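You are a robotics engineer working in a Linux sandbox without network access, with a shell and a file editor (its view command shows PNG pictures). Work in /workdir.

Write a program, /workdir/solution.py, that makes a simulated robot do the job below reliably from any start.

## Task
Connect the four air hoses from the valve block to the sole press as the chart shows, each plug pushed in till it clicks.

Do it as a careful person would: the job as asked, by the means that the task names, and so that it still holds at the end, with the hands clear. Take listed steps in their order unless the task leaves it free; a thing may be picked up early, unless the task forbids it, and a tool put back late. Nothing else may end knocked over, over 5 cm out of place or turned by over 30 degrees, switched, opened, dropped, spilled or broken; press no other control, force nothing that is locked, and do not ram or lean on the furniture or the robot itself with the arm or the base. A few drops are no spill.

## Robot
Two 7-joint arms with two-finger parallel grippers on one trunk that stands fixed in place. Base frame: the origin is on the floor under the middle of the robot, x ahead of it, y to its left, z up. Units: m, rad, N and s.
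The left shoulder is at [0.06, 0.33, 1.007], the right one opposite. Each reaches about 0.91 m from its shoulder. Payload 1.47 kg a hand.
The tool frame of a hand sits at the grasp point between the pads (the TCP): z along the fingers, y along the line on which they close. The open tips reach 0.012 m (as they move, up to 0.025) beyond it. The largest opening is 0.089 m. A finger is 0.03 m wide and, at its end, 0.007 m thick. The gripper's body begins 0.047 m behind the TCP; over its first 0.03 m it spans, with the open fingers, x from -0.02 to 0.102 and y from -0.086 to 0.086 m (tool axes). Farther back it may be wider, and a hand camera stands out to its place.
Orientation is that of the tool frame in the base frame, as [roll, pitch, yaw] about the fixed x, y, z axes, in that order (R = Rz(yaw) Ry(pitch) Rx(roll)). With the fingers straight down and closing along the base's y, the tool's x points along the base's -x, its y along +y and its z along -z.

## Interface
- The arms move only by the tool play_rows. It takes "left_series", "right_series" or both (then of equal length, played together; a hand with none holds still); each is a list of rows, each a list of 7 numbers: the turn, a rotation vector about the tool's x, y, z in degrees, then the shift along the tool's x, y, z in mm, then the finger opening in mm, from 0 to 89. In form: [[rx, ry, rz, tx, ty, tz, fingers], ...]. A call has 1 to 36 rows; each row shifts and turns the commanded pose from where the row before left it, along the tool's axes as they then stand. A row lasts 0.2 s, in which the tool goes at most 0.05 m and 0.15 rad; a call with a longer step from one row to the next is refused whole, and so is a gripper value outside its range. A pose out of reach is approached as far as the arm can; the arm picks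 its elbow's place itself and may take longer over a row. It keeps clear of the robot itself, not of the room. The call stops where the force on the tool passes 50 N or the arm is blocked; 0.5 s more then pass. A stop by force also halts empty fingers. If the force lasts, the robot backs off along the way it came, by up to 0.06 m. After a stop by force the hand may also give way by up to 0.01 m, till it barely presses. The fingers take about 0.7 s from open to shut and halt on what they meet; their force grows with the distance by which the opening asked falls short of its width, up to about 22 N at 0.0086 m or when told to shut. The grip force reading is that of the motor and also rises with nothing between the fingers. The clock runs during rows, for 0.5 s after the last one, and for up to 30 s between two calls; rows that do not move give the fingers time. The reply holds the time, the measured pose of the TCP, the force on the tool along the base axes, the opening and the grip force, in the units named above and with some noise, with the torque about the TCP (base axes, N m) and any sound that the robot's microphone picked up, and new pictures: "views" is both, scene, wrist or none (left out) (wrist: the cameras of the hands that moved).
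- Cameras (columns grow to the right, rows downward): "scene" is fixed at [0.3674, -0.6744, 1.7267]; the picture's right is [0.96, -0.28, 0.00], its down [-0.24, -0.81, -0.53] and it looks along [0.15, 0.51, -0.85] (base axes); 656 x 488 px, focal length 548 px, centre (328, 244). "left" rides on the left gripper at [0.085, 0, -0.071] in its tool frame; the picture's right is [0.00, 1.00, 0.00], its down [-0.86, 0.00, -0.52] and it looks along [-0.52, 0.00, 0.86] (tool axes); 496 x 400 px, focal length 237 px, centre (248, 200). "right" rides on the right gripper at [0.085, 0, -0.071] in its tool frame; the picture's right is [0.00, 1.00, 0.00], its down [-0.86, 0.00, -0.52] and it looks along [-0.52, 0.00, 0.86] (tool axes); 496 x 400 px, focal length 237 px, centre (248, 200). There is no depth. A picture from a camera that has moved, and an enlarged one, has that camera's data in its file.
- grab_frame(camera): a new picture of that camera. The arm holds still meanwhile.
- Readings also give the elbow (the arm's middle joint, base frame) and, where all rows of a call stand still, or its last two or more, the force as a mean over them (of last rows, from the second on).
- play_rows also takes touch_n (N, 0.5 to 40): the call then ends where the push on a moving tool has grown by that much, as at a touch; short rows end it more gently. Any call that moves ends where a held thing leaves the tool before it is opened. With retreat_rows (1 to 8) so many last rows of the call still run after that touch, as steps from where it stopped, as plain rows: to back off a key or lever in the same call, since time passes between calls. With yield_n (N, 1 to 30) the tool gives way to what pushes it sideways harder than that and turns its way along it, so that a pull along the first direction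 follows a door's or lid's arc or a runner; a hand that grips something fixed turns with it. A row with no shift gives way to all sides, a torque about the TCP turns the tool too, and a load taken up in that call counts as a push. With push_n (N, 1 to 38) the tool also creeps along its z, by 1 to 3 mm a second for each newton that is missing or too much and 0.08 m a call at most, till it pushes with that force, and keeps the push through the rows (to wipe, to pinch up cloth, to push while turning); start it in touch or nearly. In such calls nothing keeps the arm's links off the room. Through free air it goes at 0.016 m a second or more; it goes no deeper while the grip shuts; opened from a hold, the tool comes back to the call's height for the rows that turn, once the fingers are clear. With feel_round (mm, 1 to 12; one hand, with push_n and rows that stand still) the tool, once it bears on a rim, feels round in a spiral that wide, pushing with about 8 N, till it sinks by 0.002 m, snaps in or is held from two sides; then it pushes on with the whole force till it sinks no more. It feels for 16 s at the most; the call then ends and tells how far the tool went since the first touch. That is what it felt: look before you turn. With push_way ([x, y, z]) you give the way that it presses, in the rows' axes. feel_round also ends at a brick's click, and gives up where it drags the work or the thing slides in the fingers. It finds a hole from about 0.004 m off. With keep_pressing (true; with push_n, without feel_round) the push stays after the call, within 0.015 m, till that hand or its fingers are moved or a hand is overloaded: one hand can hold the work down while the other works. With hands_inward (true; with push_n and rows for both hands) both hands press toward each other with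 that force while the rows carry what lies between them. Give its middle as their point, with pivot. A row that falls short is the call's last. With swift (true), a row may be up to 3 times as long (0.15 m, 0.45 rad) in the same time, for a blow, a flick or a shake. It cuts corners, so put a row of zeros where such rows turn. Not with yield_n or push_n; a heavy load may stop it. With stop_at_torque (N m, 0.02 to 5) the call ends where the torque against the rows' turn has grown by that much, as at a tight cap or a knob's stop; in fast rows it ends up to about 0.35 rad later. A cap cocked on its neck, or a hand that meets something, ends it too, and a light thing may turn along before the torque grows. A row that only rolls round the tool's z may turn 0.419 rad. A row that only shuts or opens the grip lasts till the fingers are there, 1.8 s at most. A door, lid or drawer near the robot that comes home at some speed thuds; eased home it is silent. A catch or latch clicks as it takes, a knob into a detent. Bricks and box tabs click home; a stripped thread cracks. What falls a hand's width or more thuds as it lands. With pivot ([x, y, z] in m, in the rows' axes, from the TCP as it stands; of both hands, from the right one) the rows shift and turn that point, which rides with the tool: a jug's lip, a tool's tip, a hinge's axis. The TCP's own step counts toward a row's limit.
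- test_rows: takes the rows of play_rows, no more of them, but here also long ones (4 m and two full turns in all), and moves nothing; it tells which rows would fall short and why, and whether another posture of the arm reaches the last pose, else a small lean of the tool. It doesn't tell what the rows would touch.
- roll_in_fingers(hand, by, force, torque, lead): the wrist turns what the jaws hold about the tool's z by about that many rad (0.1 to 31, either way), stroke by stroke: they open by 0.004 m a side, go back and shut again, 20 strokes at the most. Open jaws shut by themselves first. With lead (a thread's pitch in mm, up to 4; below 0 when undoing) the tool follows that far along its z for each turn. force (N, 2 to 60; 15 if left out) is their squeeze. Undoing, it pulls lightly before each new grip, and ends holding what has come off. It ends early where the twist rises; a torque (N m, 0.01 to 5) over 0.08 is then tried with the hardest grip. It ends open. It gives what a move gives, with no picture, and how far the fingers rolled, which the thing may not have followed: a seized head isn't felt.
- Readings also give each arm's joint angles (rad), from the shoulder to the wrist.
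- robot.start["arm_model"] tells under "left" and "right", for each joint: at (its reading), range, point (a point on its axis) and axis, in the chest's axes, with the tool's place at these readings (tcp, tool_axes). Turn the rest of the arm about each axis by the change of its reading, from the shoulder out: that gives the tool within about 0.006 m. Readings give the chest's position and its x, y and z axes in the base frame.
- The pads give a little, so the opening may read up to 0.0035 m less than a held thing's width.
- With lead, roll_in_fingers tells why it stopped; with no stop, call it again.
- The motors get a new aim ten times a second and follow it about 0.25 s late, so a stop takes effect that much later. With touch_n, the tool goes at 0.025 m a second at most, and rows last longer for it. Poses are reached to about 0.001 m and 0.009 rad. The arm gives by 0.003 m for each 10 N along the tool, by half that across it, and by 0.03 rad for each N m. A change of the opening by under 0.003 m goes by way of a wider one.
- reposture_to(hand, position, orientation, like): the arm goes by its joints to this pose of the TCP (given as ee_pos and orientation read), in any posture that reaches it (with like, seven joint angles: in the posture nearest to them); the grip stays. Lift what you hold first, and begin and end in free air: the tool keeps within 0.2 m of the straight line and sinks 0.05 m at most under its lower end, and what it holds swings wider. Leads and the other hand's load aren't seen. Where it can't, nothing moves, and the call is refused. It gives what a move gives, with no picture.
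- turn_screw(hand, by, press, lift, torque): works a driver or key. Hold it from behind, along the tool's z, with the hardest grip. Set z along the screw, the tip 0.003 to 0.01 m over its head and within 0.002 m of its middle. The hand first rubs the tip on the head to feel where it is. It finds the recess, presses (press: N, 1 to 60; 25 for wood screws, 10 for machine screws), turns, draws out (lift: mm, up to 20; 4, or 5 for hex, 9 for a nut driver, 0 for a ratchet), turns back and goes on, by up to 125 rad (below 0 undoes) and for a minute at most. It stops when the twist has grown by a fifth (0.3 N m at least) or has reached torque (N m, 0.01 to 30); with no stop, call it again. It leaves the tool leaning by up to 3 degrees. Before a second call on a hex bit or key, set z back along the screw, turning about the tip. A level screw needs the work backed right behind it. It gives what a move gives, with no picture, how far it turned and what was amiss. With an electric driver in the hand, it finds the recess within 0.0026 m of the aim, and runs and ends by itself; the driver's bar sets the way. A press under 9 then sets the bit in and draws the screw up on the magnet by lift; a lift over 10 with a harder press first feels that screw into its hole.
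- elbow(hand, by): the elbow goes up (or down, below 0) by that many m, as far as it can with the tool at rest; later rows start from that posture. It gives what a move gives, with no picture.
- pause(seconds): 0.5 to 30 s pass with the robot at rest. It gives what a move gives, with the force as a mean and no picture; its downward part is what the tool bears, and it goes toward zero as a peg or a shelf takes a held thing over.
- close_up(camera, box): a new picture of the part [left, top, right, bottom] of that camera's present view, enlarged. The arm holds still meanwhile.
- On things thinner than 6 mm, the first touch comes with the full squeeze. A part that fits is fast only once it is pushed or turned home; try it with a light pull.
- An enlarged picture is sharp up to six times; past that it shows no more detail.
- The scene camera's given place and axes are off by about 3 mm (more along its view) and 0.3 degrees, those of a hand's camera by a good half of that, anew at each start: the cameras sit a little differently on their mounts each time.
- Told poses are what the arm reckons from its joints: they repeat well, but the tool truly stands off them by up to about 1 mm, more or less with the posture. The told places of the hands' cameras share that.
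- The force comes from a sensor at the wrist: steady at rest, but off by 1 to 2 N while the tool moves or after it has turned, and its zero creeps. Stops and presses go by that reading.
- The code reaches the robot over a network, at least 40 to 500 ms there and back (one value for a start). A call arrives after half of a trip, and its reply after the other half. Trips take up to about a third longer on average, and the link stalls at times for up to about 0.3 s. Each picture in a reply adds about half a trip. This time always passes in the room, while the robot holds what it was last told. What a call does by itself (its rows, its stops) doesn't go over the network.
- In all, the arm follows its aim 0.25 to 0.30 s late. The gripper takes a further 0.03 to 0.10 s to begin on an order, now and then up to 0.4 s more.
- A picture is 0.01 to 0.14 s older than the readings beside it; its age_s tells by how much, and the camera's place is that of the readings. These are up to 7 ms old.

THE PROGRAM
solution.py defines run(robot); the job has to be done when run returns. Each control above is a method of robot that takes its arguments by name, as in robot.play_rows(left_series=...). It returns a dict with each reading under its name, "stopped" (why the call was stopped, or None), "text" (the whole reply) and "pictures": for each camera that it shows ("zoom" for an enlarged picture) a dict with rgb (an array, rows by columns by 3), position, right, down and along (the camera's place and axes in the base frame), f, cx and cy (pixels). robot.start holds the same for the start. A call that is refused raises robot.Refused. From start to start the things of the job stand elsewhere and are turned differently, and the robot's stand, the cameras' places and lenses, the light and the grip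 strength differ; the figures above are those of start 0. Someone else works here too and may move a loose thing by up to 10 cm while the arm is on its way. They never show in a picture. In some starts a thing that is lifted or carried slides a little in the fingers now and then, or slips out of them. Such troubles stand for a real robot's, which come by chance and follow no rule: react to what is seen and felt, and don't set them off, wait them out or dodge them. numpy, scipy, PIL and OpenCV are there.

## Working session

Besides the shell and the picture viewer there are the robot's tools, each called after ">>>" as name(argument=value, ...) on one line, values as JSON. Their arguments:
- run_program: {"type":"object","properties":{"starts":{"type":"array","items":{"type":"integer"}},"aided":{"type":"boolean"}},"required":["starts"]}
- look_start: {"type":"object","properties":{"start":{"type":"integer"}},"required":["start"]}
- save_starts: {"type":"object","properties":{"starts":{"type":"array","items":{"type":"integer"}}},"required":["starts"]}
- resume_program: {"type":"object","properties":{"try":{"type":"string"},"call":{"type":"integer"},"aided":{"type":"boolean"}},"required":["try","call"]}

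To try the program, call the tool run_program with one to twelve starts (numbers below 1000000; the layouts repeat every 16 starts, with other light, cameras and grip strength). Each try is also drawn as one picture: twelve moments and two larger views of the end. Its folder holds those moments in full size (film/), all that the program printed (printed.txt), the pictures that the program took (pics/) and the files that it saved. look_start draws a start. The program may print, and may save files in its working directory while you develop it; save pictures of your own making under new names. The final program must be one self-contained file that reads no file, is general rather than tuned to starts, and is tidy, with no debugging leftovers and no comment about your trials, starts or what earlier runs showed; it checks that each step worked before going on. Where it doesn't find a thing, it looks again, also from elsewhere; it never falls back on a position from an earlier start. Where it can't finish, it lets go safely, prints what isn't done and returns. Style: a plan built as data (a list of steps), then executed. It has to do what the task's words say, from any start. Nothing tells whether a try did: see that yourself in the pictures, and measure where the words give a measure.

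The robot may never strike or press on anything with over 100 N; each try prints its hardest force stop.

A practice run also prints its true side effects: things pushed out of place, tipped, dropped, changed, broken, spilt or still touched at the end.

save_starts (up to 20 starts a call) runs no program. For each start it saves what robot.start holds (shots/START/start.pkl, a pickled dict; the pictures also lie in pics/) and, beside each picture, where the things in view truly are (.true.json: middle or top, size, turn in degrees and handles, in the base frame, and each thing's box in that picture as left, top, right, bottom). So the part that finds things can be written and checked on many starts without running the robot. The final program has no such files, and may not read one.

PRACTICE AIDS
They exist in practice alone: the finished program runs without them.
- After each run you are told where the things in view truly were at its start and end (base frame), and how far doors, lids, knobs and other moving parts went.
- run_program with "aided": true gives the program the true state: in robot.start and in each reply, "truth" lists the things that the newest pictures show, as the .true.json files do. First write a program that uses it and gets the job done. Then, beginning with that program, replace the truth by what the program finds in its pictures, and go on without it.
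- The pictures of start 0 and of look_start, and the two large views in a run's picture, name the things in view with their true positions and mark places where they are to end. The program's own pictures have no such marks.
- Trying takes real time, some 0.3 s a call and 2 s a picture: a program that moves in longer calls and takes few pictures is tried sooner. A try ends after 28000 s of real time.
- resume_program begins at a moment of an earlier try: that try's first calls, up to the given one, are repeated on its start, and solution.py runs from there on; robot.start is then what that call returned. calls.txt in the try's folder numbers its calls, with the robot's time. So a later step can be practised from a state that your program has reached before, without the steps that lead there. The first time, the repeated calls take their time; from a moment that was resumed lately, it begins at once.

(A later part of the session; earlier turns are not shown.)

```bash
cd /workdir && sed -n 420,900p solution.py
```

```text
    along = np.array([toward(angle) for angle in angles])
    across = np.cross(UP, along)
    plugs = []
    for core in blobs(thickness > 0.0047, 3):
        centre = view.on_level((core.mean(0) - 0.5) / 2, level)
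        if np.ptp(core, axis=0).max() * view.grain(centre) / 2 > 0.032:
            continue

        def mean(image, stations, sides):
            s, t = np.array(list(itertools.product(stations, sides))).T / 1000
            return view.read(image, centre + along[:, None] * s[:, None] + across[:, None] * t[:, None]).mean(1)

        light = mean(view.bright, (-6, 0, 6), (0,)).mean()
        body = mean(mask, (-10, -6, 6, 10), (-6, 0, 6))
        clear = 1 - mean(mask, (-8, 0, 8), (-12, -10, 10, 12))
        collar = 1 - mean(mask, (18, 21, 24, 27), (-2, 0, 2))
        boot = mean(view.bright < 0.5 * light, (-18, -16, -14), (-2, 0, 2))
        hose = np.max([mean(mask, (-23, -26, -29, -32), (side,)) * (1 - abs(side) / 10)
                       for side in range(-3, 4)], axis=0)
        score = 2 * body + clear + collar + boot + hose
        best = score.argmax()
        if body[best] > 0.7 and clear[best] > 0.5 and hose[best] + boot[best] > 0.6:
            plugs.append((score[best], Pose(centre, axes_from(along[best], UP))))
    return [plug for _, plug in sorted(plugs, key=lambda pair: -pair[0])]


def is_new(plug, known):
    return all(length(plug.place - other.place) > 0.03 for other in known)


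def lies_alike(plug, other, within):
    return length(plug.place - other.place) < within and plug.axes[:, 2] @ other.axes[:, 2] > 0.85


def room_beside(view, plug, colours):
    """How far from a plug's axis the nearest hose of these colours lies, where the fingers go."""
    sides = np.arange(-0.03, 0.0305, 0.001)
    grid = [[(HOSE_RADIUS - FLAT, side, station) for side in sides] for station in (-0.002, 0.003, 0.008)]
    points = placed(Pose(plug.place, axes_from(plug.axes[:, 2], UP)), grid)
    return min([np.abs(sides)[view.read(view.mask(colour), points).mean(0) > 0.3].min(initial=1)
                for colour in colours], default=1)


def trace_hose(views, colour, level):
    """Points in space on a hose: those that have its colour in all the views."""
    masks = []
    for view in views:
        alike = view.cover([colour] + ["orange"] * (colour == "red"), 1)
        broad = cv2.morphologyEx(alike, cv2.MORPH_OPEN, np.ones((25, 25)))
        thin = view.mask(colour) > cv2.dilate(broad, np.ones((15, 15)))
        masks.append(cv2.GaussianBlur(thin.astype(np.float32), (0, 0), 1.5))
    pixels = np.argwhere((masks[0] > 0.5) & (masks[0] > 0.9 * cv2.dilate(masks[0], np.ones((3, 3)))))[:, ::-1]
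    if not len(pixels):
        return np.zeros((0, 3))
    pixels = pixels[::1 + len(pixels) // 1500]
    points = np.array([views[0].on_level(pixels, level + rise) for rise in np.arange(-0.03, 0.22, 0.001)])
    agreement = np.prod([view.read(mask, points) * view.shows(points)
                         for view, mask in zip(views[1:], masks[1:])], axis=0)
    plateau = agreement > 0.9 * agreement.max(0)
    lowest, highest = plateau.argmax(0), len(points) - 1 - plateau[::-1].argmax(0)
    sure = (agreement.max(0) > 0.3) & (highest - lowest < 35)
    return points[(lowest + highest) // 2, np.arange(len(pixels))][sure]


def hose_handles(points, anchor):
    """Poses on the plain and level parts of a traced hose, each after its run from the anchor."""
    points = np.r_[[anchor], points]
    apart = length(points[:, None] - points)
    run = dijkstra(apart * (1 + np.minimum(apart, 0.1) / 0.3), indices=0)
    for k in np.unique(run // 0.012, return_index=True)[1]:
        near = apart[k] < 0.015
        spread = points[near] - points[near].mean(0)
        along = unit((run[near] - run[near].mean()) @ spread)
        plain = near.sum() > 10 and np.ptp(spread @ along) > 0.02 and length(np.cross(spread, along)).mean() < 0.002
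        if plain and abs(along[2]) < 0.7 and run[k] > 0.18:
            yield run[k], Pose(points[near].mean(0), axes_from(along * (1, 1, 0), UP))


# ---------------------------------------------------------------- fitting shapes to edges

Edges = namedtuple("Edges", "points along inner tinted")


def edge(first, last, inner=None, count=7):
    """Points on a straight edge; with inner, the colour lies on that point's side of it."""
    first, last = np.asarray(first, float), np.asarray(last, float)
    points = first + np.linspace(0.12, 0.88, count)[:, None] * (last - first)
    return Edges(points, np.tile(unit(last - first), (count, 1)),
                 np.tile(first if inner is None else inner, (count, 1)), np.full(count, inner is not None))


def join(edges):
    return Edges(*(np.concatenate(part) for part in zip(*edges)))


def plug_outline(eye, held=False):
    """The edges of a plug that show from eye, in its own axes; fingers shade a held one's sides."""
    faces = np.array([toward(k * np.pi / 3) for k in range(6)])
    facing = faces @ eye >= min(FLAT, max(faces @ eye))
    from_behind = unit(eye)[2] < -0.6 and not held
    edges = []
    for k in range(6):
        before, after = (CORNER * toward((k + side) * np.pi / 3) for side in (-0.5, 0.5))
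        if facing[k] != from_behind:
            edges.append(edge(before - BODY * UP, after - BODY * UP, FLAT * faces[k]))
        if facing[k]:
            edges.append(edge(before + BODY * UP, after + BODY * UP, FLAT * faces[k]))
            edges.append(edge(before + COLLAR * UP, after + COLLAR * UP, count=5))
        if facing[k] and facing[(k + 1) % 6]:
            edges.append(edge(after - BODY * UP, after + BODY * UP))
            edges.append(edge(after + BODY * UP, after + COLLAR * UP, count=5))
        elif (facing[k] or facing[(k + 1) % 6]) and not held:
            edges.append(edge(after - BODY * UP, after + BODY * UP, np.zeros(3), 14))
    if held:
        for side in (-PIN, PIN):
            rim = side * unit(np.cross(UP, eye))
            edges.append(edge(rim + (COLLAR + 0.002) * UP, rim + (TIP - 0.002) * UP))
    return join(edges)


def socket_outline(eye):
    """The edges of a socket's brass that show from eye, from the middle of its top."""
    facing = heading(eye)
    edges = []
    for side in (-1, 1):
        rim = SOCKET_RADIUS * toward(facing + side * np.arccos(min(1, SOCKET_RADIUS / length(eye[:2]))))
        edges.append(edge(rim, rim - 0.013 * UP, -0.006 * UP, 16))
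    far = facing + np.pi if eye[2] > 0 else facing
    arcs = [(SOCKET_RADIUS, far + np.linspace(-1.3, 1.3, 24), lambda point: point - 0.002 * UP)]
    if unit(eye)[2] > 0.15:
        arcs.append((RING_RADIUS, np.linspace(0, 2 * np.pi, 24, endpoint=False), lambda point: 2 * point))
    for radius, angles, inner in arcs:
        points = radius * np.array([toward(angle) for angle in angles])
        edges.append(Edges(points, unit(np.cross(UP, points)), inner(points), np.full(len(points), True)))
    return join(edges)


def trace_edges(view, colour, pose, edges, reach):
    """Search across each edge point: its pixel, the edge's normal, and how sure it is (0 to 1)."""
    pixels = view.project(placed(pose, edges.points))
    along = unit(view.project(placed(pose, edges.points + 1e-4 * edges.along)) - pixels)
    normal = along[:, ::-1] * (1, -1)
    inward = np.sum((view.project(placed(pose, edges.inner)) - pixels) * normal, axis=1) > 0
    normal[inward] *= -1
    span = max(3.0, reach / view.grain(pose.place))
    offsets = np.arange(-np.ceil(span) - 4, np.ceil(span) + 4.1, 0.5)
    lines = pixels[:, None] + offsets[:, None] * normal[:, None]
    rgb = np.mean([sample(view.rgb, lines + k * along[:, None]) for k in range(-3, 4)], axis=0)
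    rgb = cv2.blur(rgb, (3, 1))
    hue, saturation, bright = np.moveaxis(cv2.cvtColor(rgb, cv2.COLOR_RGB2HSV), 2, 0)
    off = np.abs((hue - TINTS[colour][0] + 180) % 360 - 180)
    tint = saturation * bright / (bright + 25) * np.clip((40 - off) / 20, 0, 1)
    slope = length(rgb[:, 6:-10] - rgb[:, 10:-6])
    contrast = slope / (bright[:, 8:-8] + 25)
    ends = (tint[:, 16:] < 0.6 * tint[:, :-16]) & (tint[:, :-16] > 0.1)
    sure = np.clip(contrast / 0.08 - 0.3, 0, 1) * np.where(edges.tinted[:, None] & ~ends, 0.2, 1)
    sure *= (slope >= np.roll(slope, 1, 1)) & (slope > np.roll(slope, -1, 1))
    sure[:, [0, -1]] = 0
    offsets = offsets[8:-8]
    best = np.argmax(sure * np.sqrt(contrast) * np.exp(-(offsets / span) ** 2), axis=1)
    index = np.arange(len(best))
    low, top, high = (slope[index, best + k] for k in (-1, 0, 1))
    shift = offsets[best] + 0.25 * np.clip((high - low) / np.maximum(2 * top - low - high, 1e-9), -1, 1)
    return pixels + shift[:, None] * normal, normal, sure[index, best] * view.shows(placed(pose, edges.points), 5)


def fit_shape(views, colour, outline, guess, doubt, reaches, cover=None):
    """Fit a shape's pose to its edges in the views.

    doubt is how far guess may be off along and about its own axes. Returns the pose and the
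    share of the outline that the last view bears out, sparing some that the mask cover hides.
    """
    doubt, x = np.asarray(doubt), np.zeros(6)

    def pose(x):
        return compose(guess, Pose(x[:3] * doubt[:3], turn(x[3:] * doubt[3:])))

    def misses(x, view, edges, pixels, normal, _):
        return np.sum((view.project(placed(pose(x), edges.points)) - pixels) * normal, axis=1)

    for reach in reaches:
        traces = []
        for view in views:
            edges = outline(placed(inverse(pose(x)), view.eye))
            pixels, normal, sure = trace_edges(view, colour, pose(x), edges, reach)
            traces.append((view, edges, pixels, normal, sure * (edges.tinted | (reach < 0.002))))
        used = np.concatenate([trace[-1] for trace in traces])
        slack = max(0.6, 0.15 * reach / views[-1].grain(guess.place))
        for _ in range(5):
            miss, *moved = (np.concatenate([misses(x + step, *trace) for trace in traces])
                            for step in 1e-3 * np.eye(7, 6, -1))
            slopes = (np.array(moved) - miss) * 1e3
            weighted = slopes * used / (1 + (miss / slack) ** 2)
            x = x - np.linalg.solve(weighted @ slopes.T + np.eye(6), weighted @ miss + x)
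    borne_out = traces[-1][-1] * np.exp(-(misses(x, *traces[-1]) / 1.5) ** 2)
    weights = 0.6 * edges.tinted / edges.tinted.sum() + 0.4 / len(borne_out)
    hidden = 0 if cover is None else views[-1].read(cover, placed(pose(x), edges.points))
    return pose(x), weights @ borne_out / (1 - min(0.3, weights @ (hidden * (1 - borne_out))))


def other_hoses(view, colour):
    return view.cover([other for other in COLOURS if other != colour], 5)


def fit_plug(view, colour, guess, held=False):
    """The exact pose of a plug near guess, however it has rolled, tipped or slid, or None."""
    doubt = (0.004, 0.0015, 0.004, 0.05, 0.2, 0.2) if held else (0.02, 0.008, 0.008, 0.2, 0.2, 0.2)
    cover, best, most = other_hoses(view, colour), None, 0
    for slide, tip, roll in itertools.product((0, 0.007, -0.007), (0, 0.5, -0.5), (0, 0.35, -0.35)):
        start = compose(guess, Pose(slide * UP, turn(tip * LEFT) @ turn(roll * UP)))
        plug, support = fit_shape([view], colour, lambda eye: plug_outline(eye, held), start, doubt,
                                  (0.005, 0.003, 0.0015, 0.0008), cover)
        support -= held * min(0.15, 30 * length(plug.place - guess.place))
        pin_raised = max(0, plug.axes[2, 2] - 0.05)        # unlikely: a hose lifts the other end
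        merit = support - 0.5 * (1 - plug.axes[:, 2] @ guess.axes[:, 2]) - 0.3 * pin_raised
        if support > 0.6 and merit > most and length(plug.place - guess.place) < 0.1:
            best, most = plug, merit
        if most > 0.82:
            break
    return best



def collar_gap(view, colour, socket):
    """How far the collar of a plug in a socket stands over it; not a number if none can be made out."""
    upright = axes_from(-UP, view.eye - socket)
    cover, best, most = other_hoses(view, colour), np.nan, 0.62
    for gap, roll in itertools.product((0, 0.004, 0.008), (0, 0.35, -0.35)):
        start = Pose(socket + (COLLAR + gap) * UP, upright @ turn(roll * UP))
        plug, support = fit_shape([view], colour, plug_outline, start, (1e-5, 0.001, 0.003, 0.03, 0.003, 0.2),
                                  (0.003, 0.0015, 0.0008), cover)
        if support > most:
            best, most = placed(plug, COLLAR * UP)[2] - socket[2], support
    return best


def foot_rise(view, socket):
    """How much higher than expected a socket's foot shows; not a number if it is hidden."""
    rises = np.linspace(-0.005, 0.005, 101)
    rim = [FOOT_RADIUS * toward(heading(view.eye - socket) + angle) for angle in np.linspace(-0.8, 0.8, 15)]
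    grid = socket + np.array(rim)[:, None] + (rises[:, None] - SOCKET_HEIGHT) * UP
    saturation = view.read(view.hsv[..., 1], grid)
    steps = saturation[:, 10:] - saturation[:, :-10]
    hidden = view.read(other_hoses(view, "yellow"), grid).any(1) | (saturation[:, 0] > 0.4)
    clear = (steps.max(1) > 0.25) & ~hidden
    return np.median(rises[5:-5][steps.argmax(1)][clear]) if clear.sum() > 4 else np.nan


def bare_share(view, socket):
    """How much of the background shows where a plug in this socket would stand."""
    body = np.array([[(0, y, z) for z in np.linspace(0.013, 0.025, 12)] for y in (-0.004, 0, 0.004)])
    return 1 - view.read(view.cover(COLOURS + ("brass",), 3), socket + body).mean()


# ---------------------------------------------------------------- the arms

MOST_ROWS = 36
WRIST, EASY_REACH = 0.25, 0.685     # the wrist lies so far behind the TCP, and at most so far from the shoulder


class Arm:
    """One arm: its kinematics, its moves and its camera."""

    def __init__(self, robot, name):
        self.robot, self.name, self.reply = robot, name, robot.start
        model = robot.start["arm_model"][name]
        chest = Pose(np.array(robot.start["chest position"]), np.array(robot.start["chest axes"]).T)
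        tool_x, _, tool_z = np.array(model["tool_axes"]) @ chest.axes.T
        self.model_joints = np.array(model["at"])
        self.model_tool = Pose(placed(chest, model["tcp"]), axes_from(tool_z, tool_x))
        self.pivots = placed(chest, model["point"])
        self.hinges = unit(np.array(model["axis"]) @ chest.axes.T)
        self.low, self.high = np.array(model["range"]).T
        self.shoulder = self.pivots[0]
        self.aim, self.opening, self.heard = self.pose, WIDE_OPEN, ""
        self.first_shot = robot.start["pictures"][name]
        self.gains, self.offset = grey_gains(self.first_shot["rgb"]), np.zeros(3)

    def reading(self, what):
        return np.array(self.reply[f"{self.name}_{what}"], float)

    @property
    def pose(self):
        return Pose(self.reading("ee_pos"), Rotation.from_euler("xyz", self.reading("orientation")).as_matrix())

    @property
    def joints(self):
        return self.reading("joint angles")

    @property
    def force(self):
        return self.reading("mean force" if f"{self.name}_mean force" in self.reply else "ft_force")

    @property
    def holding(self):
        return self.opening == 0 and self.reading("grip_width") > 2 * FLAT - 0.003

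    @property
    def empty(self):
        return self.reading("grip_width") < 0.001

    # Kinematics.

    def forward(self, joints):
        """The tool's pose at these joint angles, with each joint's point and axis."""
        axes, shift = np.eye(3), np.zeros(3)
        pivots, hinges = np.empty((7, 3)), np.empty((7, 3))
        for k, change in enumerate(joints - self.model_joints):
            pivots[k], hinges[k] = axes @ self.pivots[k] + shift, axes @ self.hinges[k]
            axes = axes @ turn(change * self.hinges[k])
            shift = pivots[k] - axes @ self.pivots[k]
        return compose(Pose(shift, axes), self.model_tool), pivots, hinges

    def solve(self, goal, joints, rounds=40):
        """The joint angles nearest to the given ones that reach goal, or None."""
        for _ in range(rounds):
            pose, pivots, hinges = self.forward(joints)
            miss = np.r_[goal.place - pose.place, 0.3 * turn_vector(goal.axes @ pose.axes.T)]
            if miss @ miss < 1e-6:
                return joints
            slopes = np.hstack([np.cross(hinges, pose.place - pivots), 0.3 * hinges])
            step = slopes @ np.linalg.solve(slopes.T @ slopes + (1e-4 + 0.1 * miss @ miss) * np.eye(6), miss)
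            joints = np.clip(joints + step / max(1, np.abs(step).max() / 0.4), self.low + 0.05, self.high - 0.05)
        return None

    def strain(self, joints):
        """How awkward a posture is: joints near their ends, the elbow straight or swung out."""
        spare = np.minimum(joints - self.low, self.high - joints)
        return (np.sum(np.maximum(0, 1 - spare / 0.4) ** 2) * 3 + max(0, 1.2 - joints[3]) ** 2 * 4
                + (np.sin(joints[1]) * np.sin(joints[2])) ** 2 + 0.05 * joints[2] ** 2)

    def follow(self, joints, poses):
        """The joint angles at each of the poses, or None where the arm can't go smoothly."""
        track = [joints]
        for pose in poses:
            track.append(self.solve(pose, track[-1], 10))
            if track[-1] is None or np.abs(track[-1] - track[-2]).max() > 0.7:
                return None
        return track[1:]

    def drawn_in(self, goal):
        """The goal, moved toward the shoulder where the arm would be stretched."""
        wrist = placed(goal, -WRIST * UP) - self.shoulder
        over = length(wrist[:2]) - np.sqrt(max(0, EASY_REACH ** 2 - wrist[2] ** 2))
        return shifted(goal, -max(0, over) * toward(heading(wrist)))

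    def postures(self, goal):
        """The different postures with the elbow up that reach goal, easiest first."""
        wrist = placed(goal, -WRIST * UP) - self.shoulder
        found = []
        for forearm, bend in ((0, 1.3), (-1.6, 1.3), (1.6, 1.3), (0, -0.6)):
            seed = np.array([heading(wrist) * self.hinges[0, 2], 0.3, 0, 1.8, forearm, bend, 0])
            tool, _, hinges = self.forward(seed)
            seed[6] = wrap(turn_vector(goal.axes @ tool.axes.T) @ hinges[6])
            for roll in (seed[6], -2.6 * np.sign(seed[6])):
                joints = self.solve(goal, np.r_[seed[:6], roll])
                if joints is not None and all(np.abs(joints - other)[4:].max() > 0.8 for other in found):
                    found.append(joints)
        return sorted(found, key=self.strain)

    # Moves.

    def rows(self, poses):
        steps = [compose(inverse(a), b) for a, b in zip([self.aim] + poses, poses)]
        rows = [np.r_[np.degrees(turn_vector(step.axes)), 1000 * step.place, 1000 * self.opening] for step in steps]
        return {f"{self.name}_series": np.array(rows).tolist()}

    def reaches(self, poses):
        some = poses[::-1][::1 + len(poses) // MOST_ROWS][::-1]
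        try:
            return "fall short" not in self.robot.test_rows(**self.rows(some))["text"]
        except self.robot.Refused:
            return False

    def move(self, *goals, step=0.025, swing=0.1, still=0, touch=None, **options):
        """Go straight through the goals; with touch, tells whether a touch of that force ended it."""
        poses = subdivide(self.aim, goals, step, swing) + [goals[-1]] * still
        if touch:
            options["touch_n"] = touch
        for first in range(0, len(poses), MOST_ROWS):
            part = poses[first:first + MOST_ROWS]
            self.reply = self.robot.play_rows(**self.rows(part), **options)
            self.aim = part[-1]
            self.heard += self.reply.get("heard") or ""
            if self.reply["stopped"] or "out of reach" in self.reply["text"]:
                self.aim = self.pose
                if touch and self.reply["stopped"] and "blocked" not in self.reply["stopped"]:
                    return True
                raise Setback(self.reply["stopped"] or f"the {self.name} hand fell short")
        return False

    def settle(self, goal):
        """Go to goal in free air, and make up for what the joints leave short."""
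        self.move(goal, step=0.015, still=1)
        for _ in range(2):
            miss = goal.place - self.pose.place
            if length(miss) > 0.0005:
                self.move(Pose(self.aim.place + miss, goal.axes @ self.pose.axes.T @ self.aim.axes), still=1)

    def grip(self, opening):
        self.opening = opening
        self.move(self.aim, still=2)

    def reposture(self, joints):
        """Go to this posture by the joints; tells whether the robot found a way."""
        goal = self.forward(joints)[0]
        try:
            self.reply = self.robot.reposture_to(
                hand=self.name, position=goal.place.tolist(), like=joints.tolist(),
                orientation=Rotation.from_matrix(goal.axes).as_euler("xyz").tolist())
        except self.robot.Refused:
            return False
        self.aim = self.pose
        self.heard += self.reply.get("heard") or ""
        if self.reply["stopped"]:
            raise Setback(self.reply["stopped"])
        return True

    # The camera.

    def look(self, target=None, span=None):
        """A new picture; with target, an enlarged one that is about span wide at that point."""
        if target is None:
            return View(self.robot.grab_frame(camera=self.name)["pictures"][self.name], self.gains, self.offset)
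        shot = self.first_shot
        size = np.array(shot["rgb"].shape[1::-1])
        local = (placed(inverse(self.pose), target) - CAMERA_PLACE) @ CAMERA_AXES
        scale = shot["f"] / max(local[2], 0.05)
        half = size / 2 * np.clip(span * scale / size[0], 1 / 6, 1)
        middle = np.clip((shot["cx"], shot["cy"]) + scale * local[:2], half, size - half)
        reply = self.robot.close_up(camera=self.name, box=np.r_[middle - half, middle + half].tolist())
        return View(reply["pictures"]["zoom"], self.gains, self.offset)


# ---------------------------------------------------------------- the work place

LEANS = np.radians((45, 53, 38))        # of the fingers against the plug's axis
GRIP_STATION = 0.003                    # where along the plug the fingers' corner passes its axis
GRIP_DEPTH = 0.006                      # and by how much
DEEP_GRIP = 0.008
GRIP_OPENING = 0.024
SIDE_SHIFTS = [(0, 0), (0.0025, 0), (-0.0025, 0)]      # of a grasp, across and along the plug
BODY_SHIFTS = [(aside, along) for along in (0, 0.006, -0.006, 0.014) for aside, _ in SIDE_SHIFTS]
NECK_SHIFTS = [(2 * aside, -0.032) for aside, _ in SIDE_SHIFTS]
FINGER_ROOM = GRIP_OPENING / 2 + FINGER_THICK
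FINGER_CORNER = np.array([-FINGER_HALF, 0, FINGER_END])
PIN_LENGTH = TIP - COLLAR
ARCH_LOSS = 0.1                         # of a hose's reach, as it rises from an upright plug
STROKE = 0.04                           # by which the fingertips rake a plug
STRIP = -0.19                           # the free strip before the fixtures, from the press's middle
STAGING, LOOKOUT, LIFT, HOVER = 0.26, 0.13, 0.07, 0.05      # heights over a grasp or a seat

# The hand behind the fingers as balls (x, y, z, radius) in tool axes.
HAND_BALLS = np.array(
    [(0, side * y, z, r) for side in (-1, 1) for y, z, r in ((25, -25, 17), (42, -48, 22), (22, -70, 28))]
    + [(0, 0, -100, 44), (0, 0, -138, 48), (0, 0, -178, 42), (0, 0, -220, 48), (0, 0, -265, 55),
       (-47, 0, -100, 27), (92, 0, -82, 21), (68, 0, -100, 12), (48, 0, -116, 12)]) / 1000
FOREARM_RADIUS = 0.065

Route = namedtuple("Route", "cost arm joints lean side poses")


def grasp_for(plug, lean, depth=GRIP_DEPTH):
    """The tool pose that takes a lying plug, leaning back over its hose (below 0: over its pin)."""
    lying = axes_from(np.sign(lean) * plug.axes[:, 2], UP)
    axes = lying @ turn(-abs(lean) * LEFT)
    station = np.interp(abs(lean), (max(LEANS), np.pi / 2), (GRIP_STATION, -FINGER_HALF))
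    return Pose(plug.place + lying @ (-depth, 0, station) - axes @ FINGER_CORNER, axes)


def lookout_for(arm, grasp):
    """The pose over a grasp from which the camera sees the plug clear of the fingers."""
    return arm.drawn_in(shifted(grasp, LOOKOUT * UP + 0.04 * np.cross(grasp.axes[:, 1], UP)))


def descents(arm, grasp):
    """The tracks of joint angles on which an arm gets from high over a grasp down to it."""
    high = arm.drawn_in(shifted(grasp, STAGING * UP))
    way = [high] + subdivide(high, [lookout_for(arm, grasp), shifted(grasp, LIFT * UP), grasp], 0.04)
    return list(filter(None, (arm.follow(joints, way) for joints in arm.postures(high))))
```

```bash
cd /workdir && sed -n 900,1340p solution.py
```

```text
def held_at(lean, depth):
    """The pose in the hand of a plug that is taken so."""
    plug = Pose(np.zeros(3), axes_from(AHEAD, UP))
    return compose(inverse(grasp_for(plug, lean, depth)), plug)


def seat_for(socket, held, side):
    """The tool pose, with the hand toward the heading side, at which a held plug is home."""
    axes = axes_from(-UP, toward(side)) @ axes_from(held.axes[:, 2], -UP).T
    return Pose(socket - axes @ placed(held, COLLAR * UP), axes)


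def backed_off(seat):
    return shifted(seat, -0.06 * seat.axes[:, 2])


def in_pads(held):
    """A plug's pose in the hand once the pads have squeezed it into their middle."""
    return Pose(held.place * (1, 0, 1), axes_from(held.axes[:, 2] * (1, 0, 1), held.axes[:, 0]))


def grip_depth(held):
    """How far the fingers' corner reaches past a held plug's axis."""
    return (held.place - FINGER_CORNER) @ axes_from(held.axes[:, 2], -UP)[:, 0]


def carry_path(start, end, yaw, arch, via=()):
    """The poses from start to end, turning by yaw about the vertical and passing arch over the end."""
    corners = np.array([start.place, *via, end.place])[:, :2]
    run = np.r_[0, np.cumsum(length(np.diff(corners, axis=0)))]
    count = 2 + int(max(run[-1] / 0.025, np.hypot(yaw, np.pi / 2) / 0.09))
    unturned = Pose(end.place, turn(-yaw * UP) @ end.axes)
    top = max(start.place[2], end.place[2] + arch)
    poses = []
    for part in np.linspace(0, 1, count):
        place = [np.interp(part * run[-1], run, column) for column in corners.T]
        height = np.interp(part, (0, 0.25, 0.85, 1), (start.place[2], top, top, end.place[2]))
        poses.append(Pose(np.r_[place, height], turn(part * yaw * UP) @ between(start, unturned, part).axes))
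    return poses


class Bench:
    """The fixtures, what is plugged into them, and the ways of a hand among them."""

    def __init__(self, valves, press):
        self.level = (valves.place[2] + press.place[2]) / 2
        self.fixtures = [(VALVE_BLOCK, valves), (SOLE_PRESS, press)]
        self.ports = {name: placed(pose, port) for fixture, pose in self.fixtures
                      for name, port in fixture["ports"].items()}
        self.plugged = {}           # port: colour
        self.strip = compose(press, Pose(np.array([STRIP, 0.17, FLAT]), np.eye(3)))

    def gap(self, points):
        """The distance of points from the fixtures with their sockets and seated plugs."""
        tops = [port + (COLLAR - BOOT) * (name in self.plugged) * UP for name, port in self.ports.items()]
        off = points[..., None, :] - tops
        gaps = [np.hypot(*np.maximum(0, [length(off[..., :2]) - SOCKET_RADIUS, off[..., 2]])).min(-1)]
        for fixture, pose in self.fixtures:
            x0, x1, y0, y1, top = np.array(fixture["boxes"]).T
            x, y, z = np.moveaxis(placed(inverse(pose), points)[..., None], -2, 0)
            outside = np.maximum(0, [np.maximum(x0 - x, x - x1), np.maximum(y0 - y, y - y1), z - top])
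            gaps.append(np.linalg.norm(outside, axis=0).min(-1))
        return np.min(gaps, axis=0)

    def hose_gap(self, points):
        """The distance of points from where the connected hoses roughly hang."""
        line = [np.zeros((1, 3))]
        for first, last in itertools.combinations(self.plugged, 2):
            if self.plugged[first] == self.plugged[last]:
                line += [np.linspace(self.ports[first], self.ports[last], 25) + rise * UP for rise in (0.04, 0.07)]
        return length(points[..., None, :] - np.concatenate(line)).min(-1)

    def hand_gaps(self, poses):
        """At each pose, how far the hand's body is from anything solid, and from the hoses."""
        balls = np.array([placed(pose, HAND_BALLS[:, :3]) for pose in poses])
        solid = np.minimum(self.gap(balls), balls[..., 2] - self.level)
        return (solid - HAND_BALLS[:, 3]).min(1), (self.hose_gap(balls) - HAND_BALLS[:, 3]).min(1)

    def finger_gap(self, poses, opening):
        skin = [(x, side * (opening / 2 + thick), z) for x in np.linspace(-FINGER_HALF, FINGER_HALF, 5)
                for z in (FINGER_END, 0.017, 0.01, -0.005, -0.02) for side in (-1, 1)
                for thick in (0, FINGER_THICK if z > 0.01 else 0.013)]
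        return self.gap(np.array([placed(pose, skin) for pose in poses])).min()

    def arm_gap(self, arm, track):
        """How near the hand and the forearm come to anything solid in these postures."""
        poses, pivots, _ = zip(*(arm.forward(joints) for joints in track))
        forearm = np.array([np.linspace(points[3], points[5], 7) for points in pivots])
        solid = np.minimum(self.gap(forearm), forearm[..., 2] - self.level)
        return min(self.hand_gaps(poses)[0].min(), solid.min() - FOREARM_RADIUS)

    def leeway(self, grasp, opening=GRIP_OPENING):
        """How far the fingers and the hand stay from anything solid on their way down to a grasp."""
        way = [shifted(grasp, rise * UP) for rise in (0.004, 0.015, 0.04, 0.08)]
        return min(self.finger_gap(way, opening), self.hand_gaps(way)[0].min() / 2)

    def free_grasp(self, plug, lean, shifts, least=0.001):
        """The grasp for a plug from above, with one of the shifts where a fixture is near, or None."""
        axes = axes_from(plug.axes[:, 2], UP)
        grasps = [shifted(grasp_for(plug, lean), axes @ (0, *shift)) for shift in shifts]
        leeways = np.minimum([self.leeway(grasp) for grasp in grasps], 0.004)
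        best = np.argmax(leeways - 0.06 * length(shifts) + (leeways > 0.001))
        return grasps[best] if leeways[best] > least and grasps[best].axes[2, 2] < -0.3 else None

    def can_seat(self, seat, held):
        """Whether a plug held so can be pushed home: enough of it in the pads, and room for the hand."""
        room = min(self.finger_gap([seat], 2 * CORNER + 0.002), self.hand_gaps([seat])[0][0])
        return grip_depth(held) > 0.002 and room > 0

    def needs_tow(self, plug):
        """Whether a plug lies at the fixtures while its hose leads away from them."""
        return self.gap(plug.place) < FINGER_ROOM and plug.axes[:, 2] @ self.strip.axes[:, 0] > 0.1

    def is_loose(self, tail):
        return all(length(tail - self.ports[name]) > 0.001 for name in self.plugged)

    def detour(self, start, socket, tail):
        """Where to draw a hose first, so that its loose tail isn't dragged in among the fixtures."""
        span, via = length(tail - start), []
        dragged = socket + (span - ARCH_LOSS) * unit(tail - socket)
        if self.is_loose(tail) and self.gap(np.r_[dragged[:2], tail[2]]) < 0.07:
            first, last = placed(inverse(self.strip), [start, tail])[:, 1]
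            for distance in np.arange(0.02, 0.42, 0.01):
                if length(tail - socket) < span - 0.7 * ARCH_LOSS:
                    return via
                via = [placed(self.strip, (-0.02, first + distance * np.sign(first - last), 0))]
                tail = via[0] + min(span, length(tail - via[0])) * unit(tail - via[0])
        return []

    def seats(self, held, port, tail):
        """The sides (cost, side, seat) on which the hand has room with its plug in a port.

        tail is where the hose leads; the hand is best on the other side of the plug.
        """
        for side in np.radians(np.arange(90, 271, 10)):
            seat = seat_for(self.ports[port], held, side)
            solid, soft = self.hand_gaps([seat, shifted(seat, 0.04 * UP), backed_off(seat)])
            apart = abs(wrap(heading(tail - self.ports[port]) - side))
            if solid.min() >= 0.004:
                yield (0.3 * abs(wrap(side - np.pi)) + 3 * max(0, 1.9 - apart) ** 2
                       + 100 * max(0, 0.015 - solid.min()) + 40 * max(0, 0.02 - soft.min())), side, seat

    def carries(self, grasp, held, port, tail):
        """The free ways (cost, side, poses) from a grasp to over a port, best first."""
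        start, via = shifted(grasp, LIFT * UP), self.detour(grasp.place, self.ports[port], tail)
        pointing = heading(grasp.axes @ held.axes[:, 2])
        found = []
        for cost, side, seat in self.seats(held, port, tail):
            for yaw in wrap(side - pointing) + 2 * np.pi * np.array([-1, 0, 1]):
                ways = []
                for arch in (0.01, 0.05, 0.09) if abs(yaw) < 4 else ():
                    poses = carry_path(start, shifted(seat, HOVER * UP), yaw, arch, via)
                    pins = np.array([placed(compose(pose, held), TIP * UP) for pose in poses])
                    solid_way, soft_way = self.hand_gaps(poses)
                    bearing = heading((tail - pins).T) - np.linspace(pointing, pointing + yaw, len(pins))
                    if solid_way.min() > 0.012 and self.gap(pins).min() > 0.025:
                        brush = np.maximum(0, [0.015 - soft_way, 0.04 - self.hose_gap(pins)]).max(0)[:-2].sum()
                        kink = max(0, 0.8 - np.abs(wrap(bearing[len(pins) // 3:])).min())
                        ways.append((cost + 0.2 * abs(yaw) + 5 * arch + 10 * brush + 4 * kink, side, poses))
                found += best_first(ways)[:1]
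        return best_first(found)

    def routes(self, arm, descent, lean, carries):
        """The carries that this arm can make at the end of this descent, best first."""
        found = []
        for cost, side, poses in carries:
            if found and cost > min(route.cost for route in found) + 0.5:
                break
            track = arm.follow(descent[-1], poses + [shifted(poses[-1], -(HOVER + 0.01) * UP)])
            if track and self.arm_gap(arm, track[-2::-4]) > 0.01:
                strain = max(map(arm.strain, descent + track)) + arm.strain(track[-1])
                jerk = np.abs(np.diff(descent + track[1:-1], axis=0)).max()
                found.append(Route(cost + strain + 3 * jerk, arm, descent[0], lean, side, poses))
        return best_first(found)

    def best_routes(self, arms, plug, port, tail):
        """The best route for each hand, lean and posture that can take this plug to the port."""
        found = []
        for rank, lean in enumerate(LEANS):
            grasp = self.free_grasp(plug, lean, SIDE_SHIFTS)
            carries = grasp and self.carries(grasp, held_at(lean, GRIP_DEPTH), port, tail)
            for arm in arms if carries else ():
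                for descent in descents(arm, grasp):
                    routes = self.routes(arm, descent, lean, carries)
                    found += [route._replace(cost=route.cost + rank) for route in routes[:1]]
            if found and min(route.cost for route in found) < 5:
                break
        return best_first(found)

    def returns(self, arms, port, tail):
        """The routes that bring open fingers back round a plug that is in its port, best first."""
        found = []
        for cost, side, seat in self.seats(held_at(LEANS[0], DEEP_GRIP), port, tail):
            poses = [backed_off(seat), seat]
            for arm in arms if self.finger_gap(poses, GRIP_OPENING) > 0.001 else ():
                found += [Route(cost + max(map(arm.strain, descent)), arm, descent[0], LEANS[0], side, poses)
                          for descent in descents(arm, poses[0])
                          if arm.follow(descent[-1], poses) and self.arm_gap(arm, descent) > 0.01]
        return best_first(found)

    def rests(self, plug, tail, lead, clutter):
        """Poses on the free strip for a plug, the best first: about lead away from its tail, or as far
        as draws a loose tail clear of the fixtures."""
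        grid = itertools.product(np.arange(-0.05, 0.035, 0.01), np.arange(-0.54, 0.51, 0.02), (0,))
        spots = placed(self.strip, list(grid))
        ways = unit((spots - tail) * (0.3, 1, 0))
        bodies = spots + np.array([-0.015, 0, 0.015])[:, None, None] * ways
        room = KDTree(np.r_[clutter, [-UP]]).query(bodies)[0].min(0)
        span, apart = length(plug.place - tail), length(spots - tail)
        beyond = apart - max(span, length(lead))
        trailing = spots + np.minimum(span + 0.03, apart)[:, None] * unit((tail - spots) * (1, 1, 0))
        cost = (0.5 * length(spots - plug.place) + np.abs(beyond + 0.02)
                + np.maximum(0, 15 * (0.045 - self.gap(trailing)) if self.is_loose(tail) else 40 * beyond)
                + 30 * np.maximum(0, 0.026 - room) + 5 * np.maximum(0, 0.045 - room)
                + 10 * np.maximum(0, 0.04 - self.gap(spots))
                + 4 * np.maximum(0, 0.09 - self.gap(spots + 0.08 * UP))
                + 4 * np.maximum(0, 0.12 - (spots - tail) @ unit(lead)))
        return [Pose(spots[k], axes_from(ways[k], UP)) for k in cost.argsort()[[0, 2, 6]]]

    def removals(self, arms, plug, rests, shifts):
        """The routes that lift an awkward plug from any side to over one of the rests, best first."""
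        found = []
        for lean in np.radians((88, -88, 70, -70, 50, -50, 40)):
            grasp = self.free_grasp(plug, lean, shifts)
            if grasp is None:
                continue
            start = shifted(grasp, LIFT * UP)
            hold = compose(inverse(Pose(plug.place, axes_from(plug.axes[:, 2], UP))), grasp)
            risk = (25 * max(0, 0.02 - self.hand_gaps([grasp, start])[1].min()) - 0.7 * abs(lean)
                    + 150 * max(0, 0.007 - self.leeway(grasp))
                    + 15 * length(grasp.place - grasp_for(plug, lean).place))
            ways = []
            for rest in rests:
                end = shifted(compose(rest, hold), LIFT * UP)
                yaw = wrap(heading(rest.axes[:, 2]) - heading(plug.axes[:, 2]))
                paths = [carry_path(start, end, yaw, arch) for arch in (0, 0.05, 0.1)]
                ways += [poses for poses in paths if self.finger_gap(poses[1:], GRIP_OPENING) > 0.008][:1]
            for arm in arms if ways else ():
                for descent, (rank, poses) in itertools.product(descents(arm, grasp), enumerate(ways)):
                    track = arm.follow(descent[-1], poses + [shifted(poses[-1], -LIFT * UP)])
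                    if track and self.arm_gap(arm, (descent + track)[::3]) > 0:
                        cost = max(map(arm.strain, descent + track)) + risk + 0.3 * rank
                        found.append(Route(cost, arm, descent[0], lean, None, poses))
        return best_first(found)

    def strokes(self, arms, plug):
        """The routes on which shut fingers draw across a plug's top and away from the fixtures, best first."""
        top, found = plug.place + (FLAT + FINGER_END) * UP, []
        for angle, start in itertools.product(np.radians(np.arange(0, 360, 20)), (-0.005, 0.003, 0.011)):
            way = toward(angle)
            poses = [Pose(top + (start + run) * way, axes_from(-UP, way)) for run in np.linspace(0, STROKE, 4)]
            if min(self.leeway(pose, 0) for pose in poses) > 0.001:
                found.append((start - min(0.03, self.gap(plug.place + 0.7 * STROKE * way)) + 0.003 * way[0]
                              + 0.02 * abs(way @ plug.axes[:, 2]), poses))
        return [Route(cost, arm, descent[0], None, None, poses) for cost, poses in best_first(found)[:3]
                for arm in arms for descent in descents(arm, poses[0]) if arm.follow(descent[-1], poses)]


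# ---------------------------------------------------------------- the job

Step = namedtuple("Step", "colour port mate")      # mate: the port for the hose's other end

Plug = namedtuple("Plug", "place axes room")       # room: up to the nearest other hose

TRIES = (9, 15, 21, 27)                             # for each step, by the end of each round
LIGHT_TOUCH, SNAG, RIM_PUSH, HOME_PUSH, HARDEST_PUSH = 3.0, 6.0, 6.5, 12.5, 21.0
TUGS = (7.0, 9.0, 12.0)                             # on a hose that is caught
SNUG, PROUD, ON_RIM = 0.0007, 0.0018, 0.0075        # gaps under a plug's collar: home, not home, pin not in
NUDGES = [(0, 0), (0.0025, 0), (-0.0025, 0), (0, 0.002), (0, -0.002), (0.005, 0), (-0.005, 0)]
ENTRIES = (-0.03, 0.05, -0.04, 0.04)                # from the socket toward the hand


class Job:
    """What the robot knows of the job, and the actions that its steps are made of."""

    def __init__(self, robot):
        self.robot = robot
        self.arms = [Arm(robot, name) for name in HANDS]
        self.bench = None
        self.last_seen = {colour: [] for colour in COLOURS}
        self.tried = {colour: [] for colour in COLOURS}      # (action, how the plug lay)
        self.proud = {}                                      # port: the gap under its plug's collar
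        self.play = defaultdict(lambda: SNUG)                # port: the gap that passes there

    # Getting about.

    def nearest_arms(self, point):
        return sorted(self.arms, key=lambda arm: length(arm.shoulder - point))

    def travel(self, arm, postures):
        """Take the first of the postures that the arm can get to without sweeping over the bench."""
        for joints in postures:
            if self.bench is None or self.bench.arm_gap(arm, np.linspace(arm.joints, joints, 15)[1:]) > 0.03:
                if arm.reposture(joints):
                    return True
        return False

    def is_low(self, arm):
        return self.bench is not None and arm.pose.place[2] < self.bench.level + STAGING - 0.03

    def rise(self, arm, *poses):
        """Go through the poses and on upward; tells whether the hand got clear of the hoses."""
        reach = poses[-1].place - arm.shoulder
        high = shifted(poses[-1], max(0, self.bench.level + STAGING + 0.02 - poses[-1].place[2]) * UP
                       - max(0, length(reach) - 0.55) / 2 * toward(heading(reach)))
        try:
            return not arm.move(*poses, arm.drawn_in(high), touch=SNAG)
        except Setback:
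            return not self.is_low(arm)

    def unhook(self, arm, pull):
        """Give way to a hose that hangs on a finger and let it drop; tells whether the hand got clear."""
        slack = shifted(arm.aim, 0.05 * toward(heading(pull)))
        if self.bench.leeway(slack, WIDE_OPEN) < 0.005 or arm.move(slack, touch=SNAG):
            return False
        arm.grip(WIDE_OPEN)
        return self.rise(arm, slack)

    def withdraw(self, arm):
        """Open the fingers and rise from among the hoses, by another way if one holds the hand."""
        if arm.opening < GRIP_OPENING:
            arm.grip(GRIP_OPENING)
        start, (_, aside, ahead), opening, free = arm.aim, arm.aim.axes.T, arm.opening, arm.force
        flat, inward = ahead * (1, 1, 0), toward(heading(arm.shoulder - start.place))
        ways = [(-ahead, then) for then in (-ahead, UP + flat, -3 * flat, UP + aside, UP - aside)]
        for count, (first, then) in enumerate(ways + [(UP, UP + inward), (UP, UP + aside), (UP, UP - aside)]):
            with contextlib.suppress(Setback):
                if count:
                    arm.opening = opening
                    arm.move(shifted(start, 0.03 * first), touch=SNAG)
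                if (self.rise(arm, shifted(start, 0.03 * first), shifted(start, 0.03 * (first + then)))
                        or count % 2 and self.unhook(arm, arm.force - free)):
                    return
        raise Setback(f"the {arm.name} hand is caught")

    def park(self, *arms):
        """Put the hands aside, where their cameras overlook the bench."""
        for arm in arms:
            if self.is_low(arm):
                self.withdraw(arm)
            if arm.opening < WIDE_OPEN:
                arm.grip(WIDE_OPEN)
            out = np.sign(arm.shoulder[1])
            rest = looking(np.array([0.38, out * 0.47, 1.24]), np.array([0.43, out * 0.28, BENCH_GUESS]))
            if length(arm.pose.place - rest.place) > 0.02 and not self.travel(arm, arm.postures(rest)):
                arm.move(Pose((arm.aim.place + rest.place) / 2, arm.aim.axes))
                if not self.travel(arm, arm.postures(rest)):
                    raise Setback(f"the {arm.name} hand finds no way aside")

    def camera_at(self, eye, target):
        """The arm that has brought its camera to eye, with target clear of the fingers, or None."""
        for arm, other in itertools.permutations(self.nearest_arms(target)):
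            postures = arm.postures(looking(eye, target, 0.2))
            if postures:
                self.park(other)
                if self.travel(arm, postures):
                    return arm
        return None

    def look_from(self, eye, target, span):
        arm = self.camera_at(eye, target)
        return arm and arm.look(target, span)

    # Looking the job over.

    def survey(self):
        """Measure the fixtures and return the chart's rows."""
        self.park(*self.arms)
        views = []
        for arm in self.arms:
            self.calibrate(arm)
            views += [arm.look(), View(arm.first_shot, arm.gains)]
        scene = self.robot.start["pictures"]["scene"]
        views.append(View(scene, grey_gains(scene["rgb"])))
        valves, press = self.find_fixture(VALVE_BLOCK, views), self.find_fixture(SOLE_PRESS, views)
        self.bench = Bench(valves, press)
        middle = (valves.place + press.place) / 2
        for aside, span in ((0.07, 0.8), (0.18, 0.7), (-0.05, 0.7), (0.35, 0.9), (-0.25, 0.9)):
            view = self.look_from(middle + (-0.13, aside, 0.42), middle + (0.3, aside, 0.13), span)
            rows = view and read_chart(view)
            if rows:
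                return rows
        raise Setback("the chart can't be read")

    def calibrate(self, arm):
        """Find how the hand's camera sits, holding the open fingers over the light bench top."""
        views = []
        for x, y in ((0.56, 0.4), (0.62, 0.25), (0.5, 0.12), (0.66, 0.45)):
            eye = np.array([x, y * np.sign(arm.shoulder[1]), 1.18])
            if self.travel(arm, arm.postures(looking(eye, eye + (0.06, 0, -0.44)))):
                views.append(arm.look())
                offset = mount_offset(views)
                if offset is not None:
                    arm.offset = offset
                    break
        self.park(arm)

    def find_fixture(self, fixture, views):
        more = (self.look_from(np.array([0.5, y, 1.2]), np.array([0.65, y, BENCH_GUESS]), 0.8)
                for y in (0.1, -0.2, 0.35, -0.45))
        eyes = itertools.cycle([(-0.09, 0, 0.41), (-0.19, 0.05, 0.4), (-0.14, -0.08, 0.42), (-0.02, 0.03, 0.4)])
        for view in itertools.chain(views, filter(None, more)):
            rough = spot_fixture(view, fixture, BENCH_GUESS)
            close = rough and self.look_from(rough.place + next(eyes), rough.place + 0.06 * UP, 0.47)
            exact = close and measure_fixture(close, fixture, spot_fixture(close, fixture, BENCH_GUESS) or rough)
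            if exact:
                return exact
        raise Setback(f"the {fixture['name']} isn't to be seen")

    def loose_plugs(self, view, colour, level):
        """The plugs of this colour in a view, without the sockets and what is seated in them."""
        posts = np.array([port + rise * UP for name, port in self.bench.ports.items() for rise in (-0.01, 0, 0.02)
                          if (self.bench.plugged.get(name) == colour if rise > 0 else colour == "yellow")])
        return [self.with_room(view, colour, plug) for plug in spot_plugs(view, colour, level)
                if length(plug.place - self.bench.ports["HEEL"]) < 0.75
                and np.all(length(np.cross(posts.reshape(-1, 3) - view.eye, unit(plug.place - view.eye))) > 0.011)]

    def loose_ends(self, colour):
        return 2 - list(self.bench.plugged.values()).count(colour)

    def lying_beside(self, colour):
        return [other for other in COLOURS if other != colour and self.loose_ends(other)]

    def with_room(self, view, colour, plug):
        return Plug(plug.place, plug.axes, room_beside(view, plug, self.lying_beside(colour)))

    def bench_views(self, near, closely):
        """Pictures of the bench from the parked hands; closely, from over each part of it too."""
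        front, back = ([placed(self.bench.strip, (x, y, 0)) for y in (0, 0.35, -0.35)] for x in (0, 0.24))
        for spot in near + front + back:
            self.park(*self.arms)
            yield self.nearest_arms(spot)[0].look(spot, 0.5)
        for spot in front + back if closely else ():
            yield self.look_from(spot + (-0.1, 0, 0.44), spot, 0.5)

    def find_plugs(self, colour, closely=False):
        """The loose plugs of one hose; closely, each is confirmed and measured from nearby."""
        wanted, found, tried = self.loose_ends(colour), [], []
        for view in filter(None, self.bench_views([plug.place for plug in self.last_seen[colour]], closely)):
```

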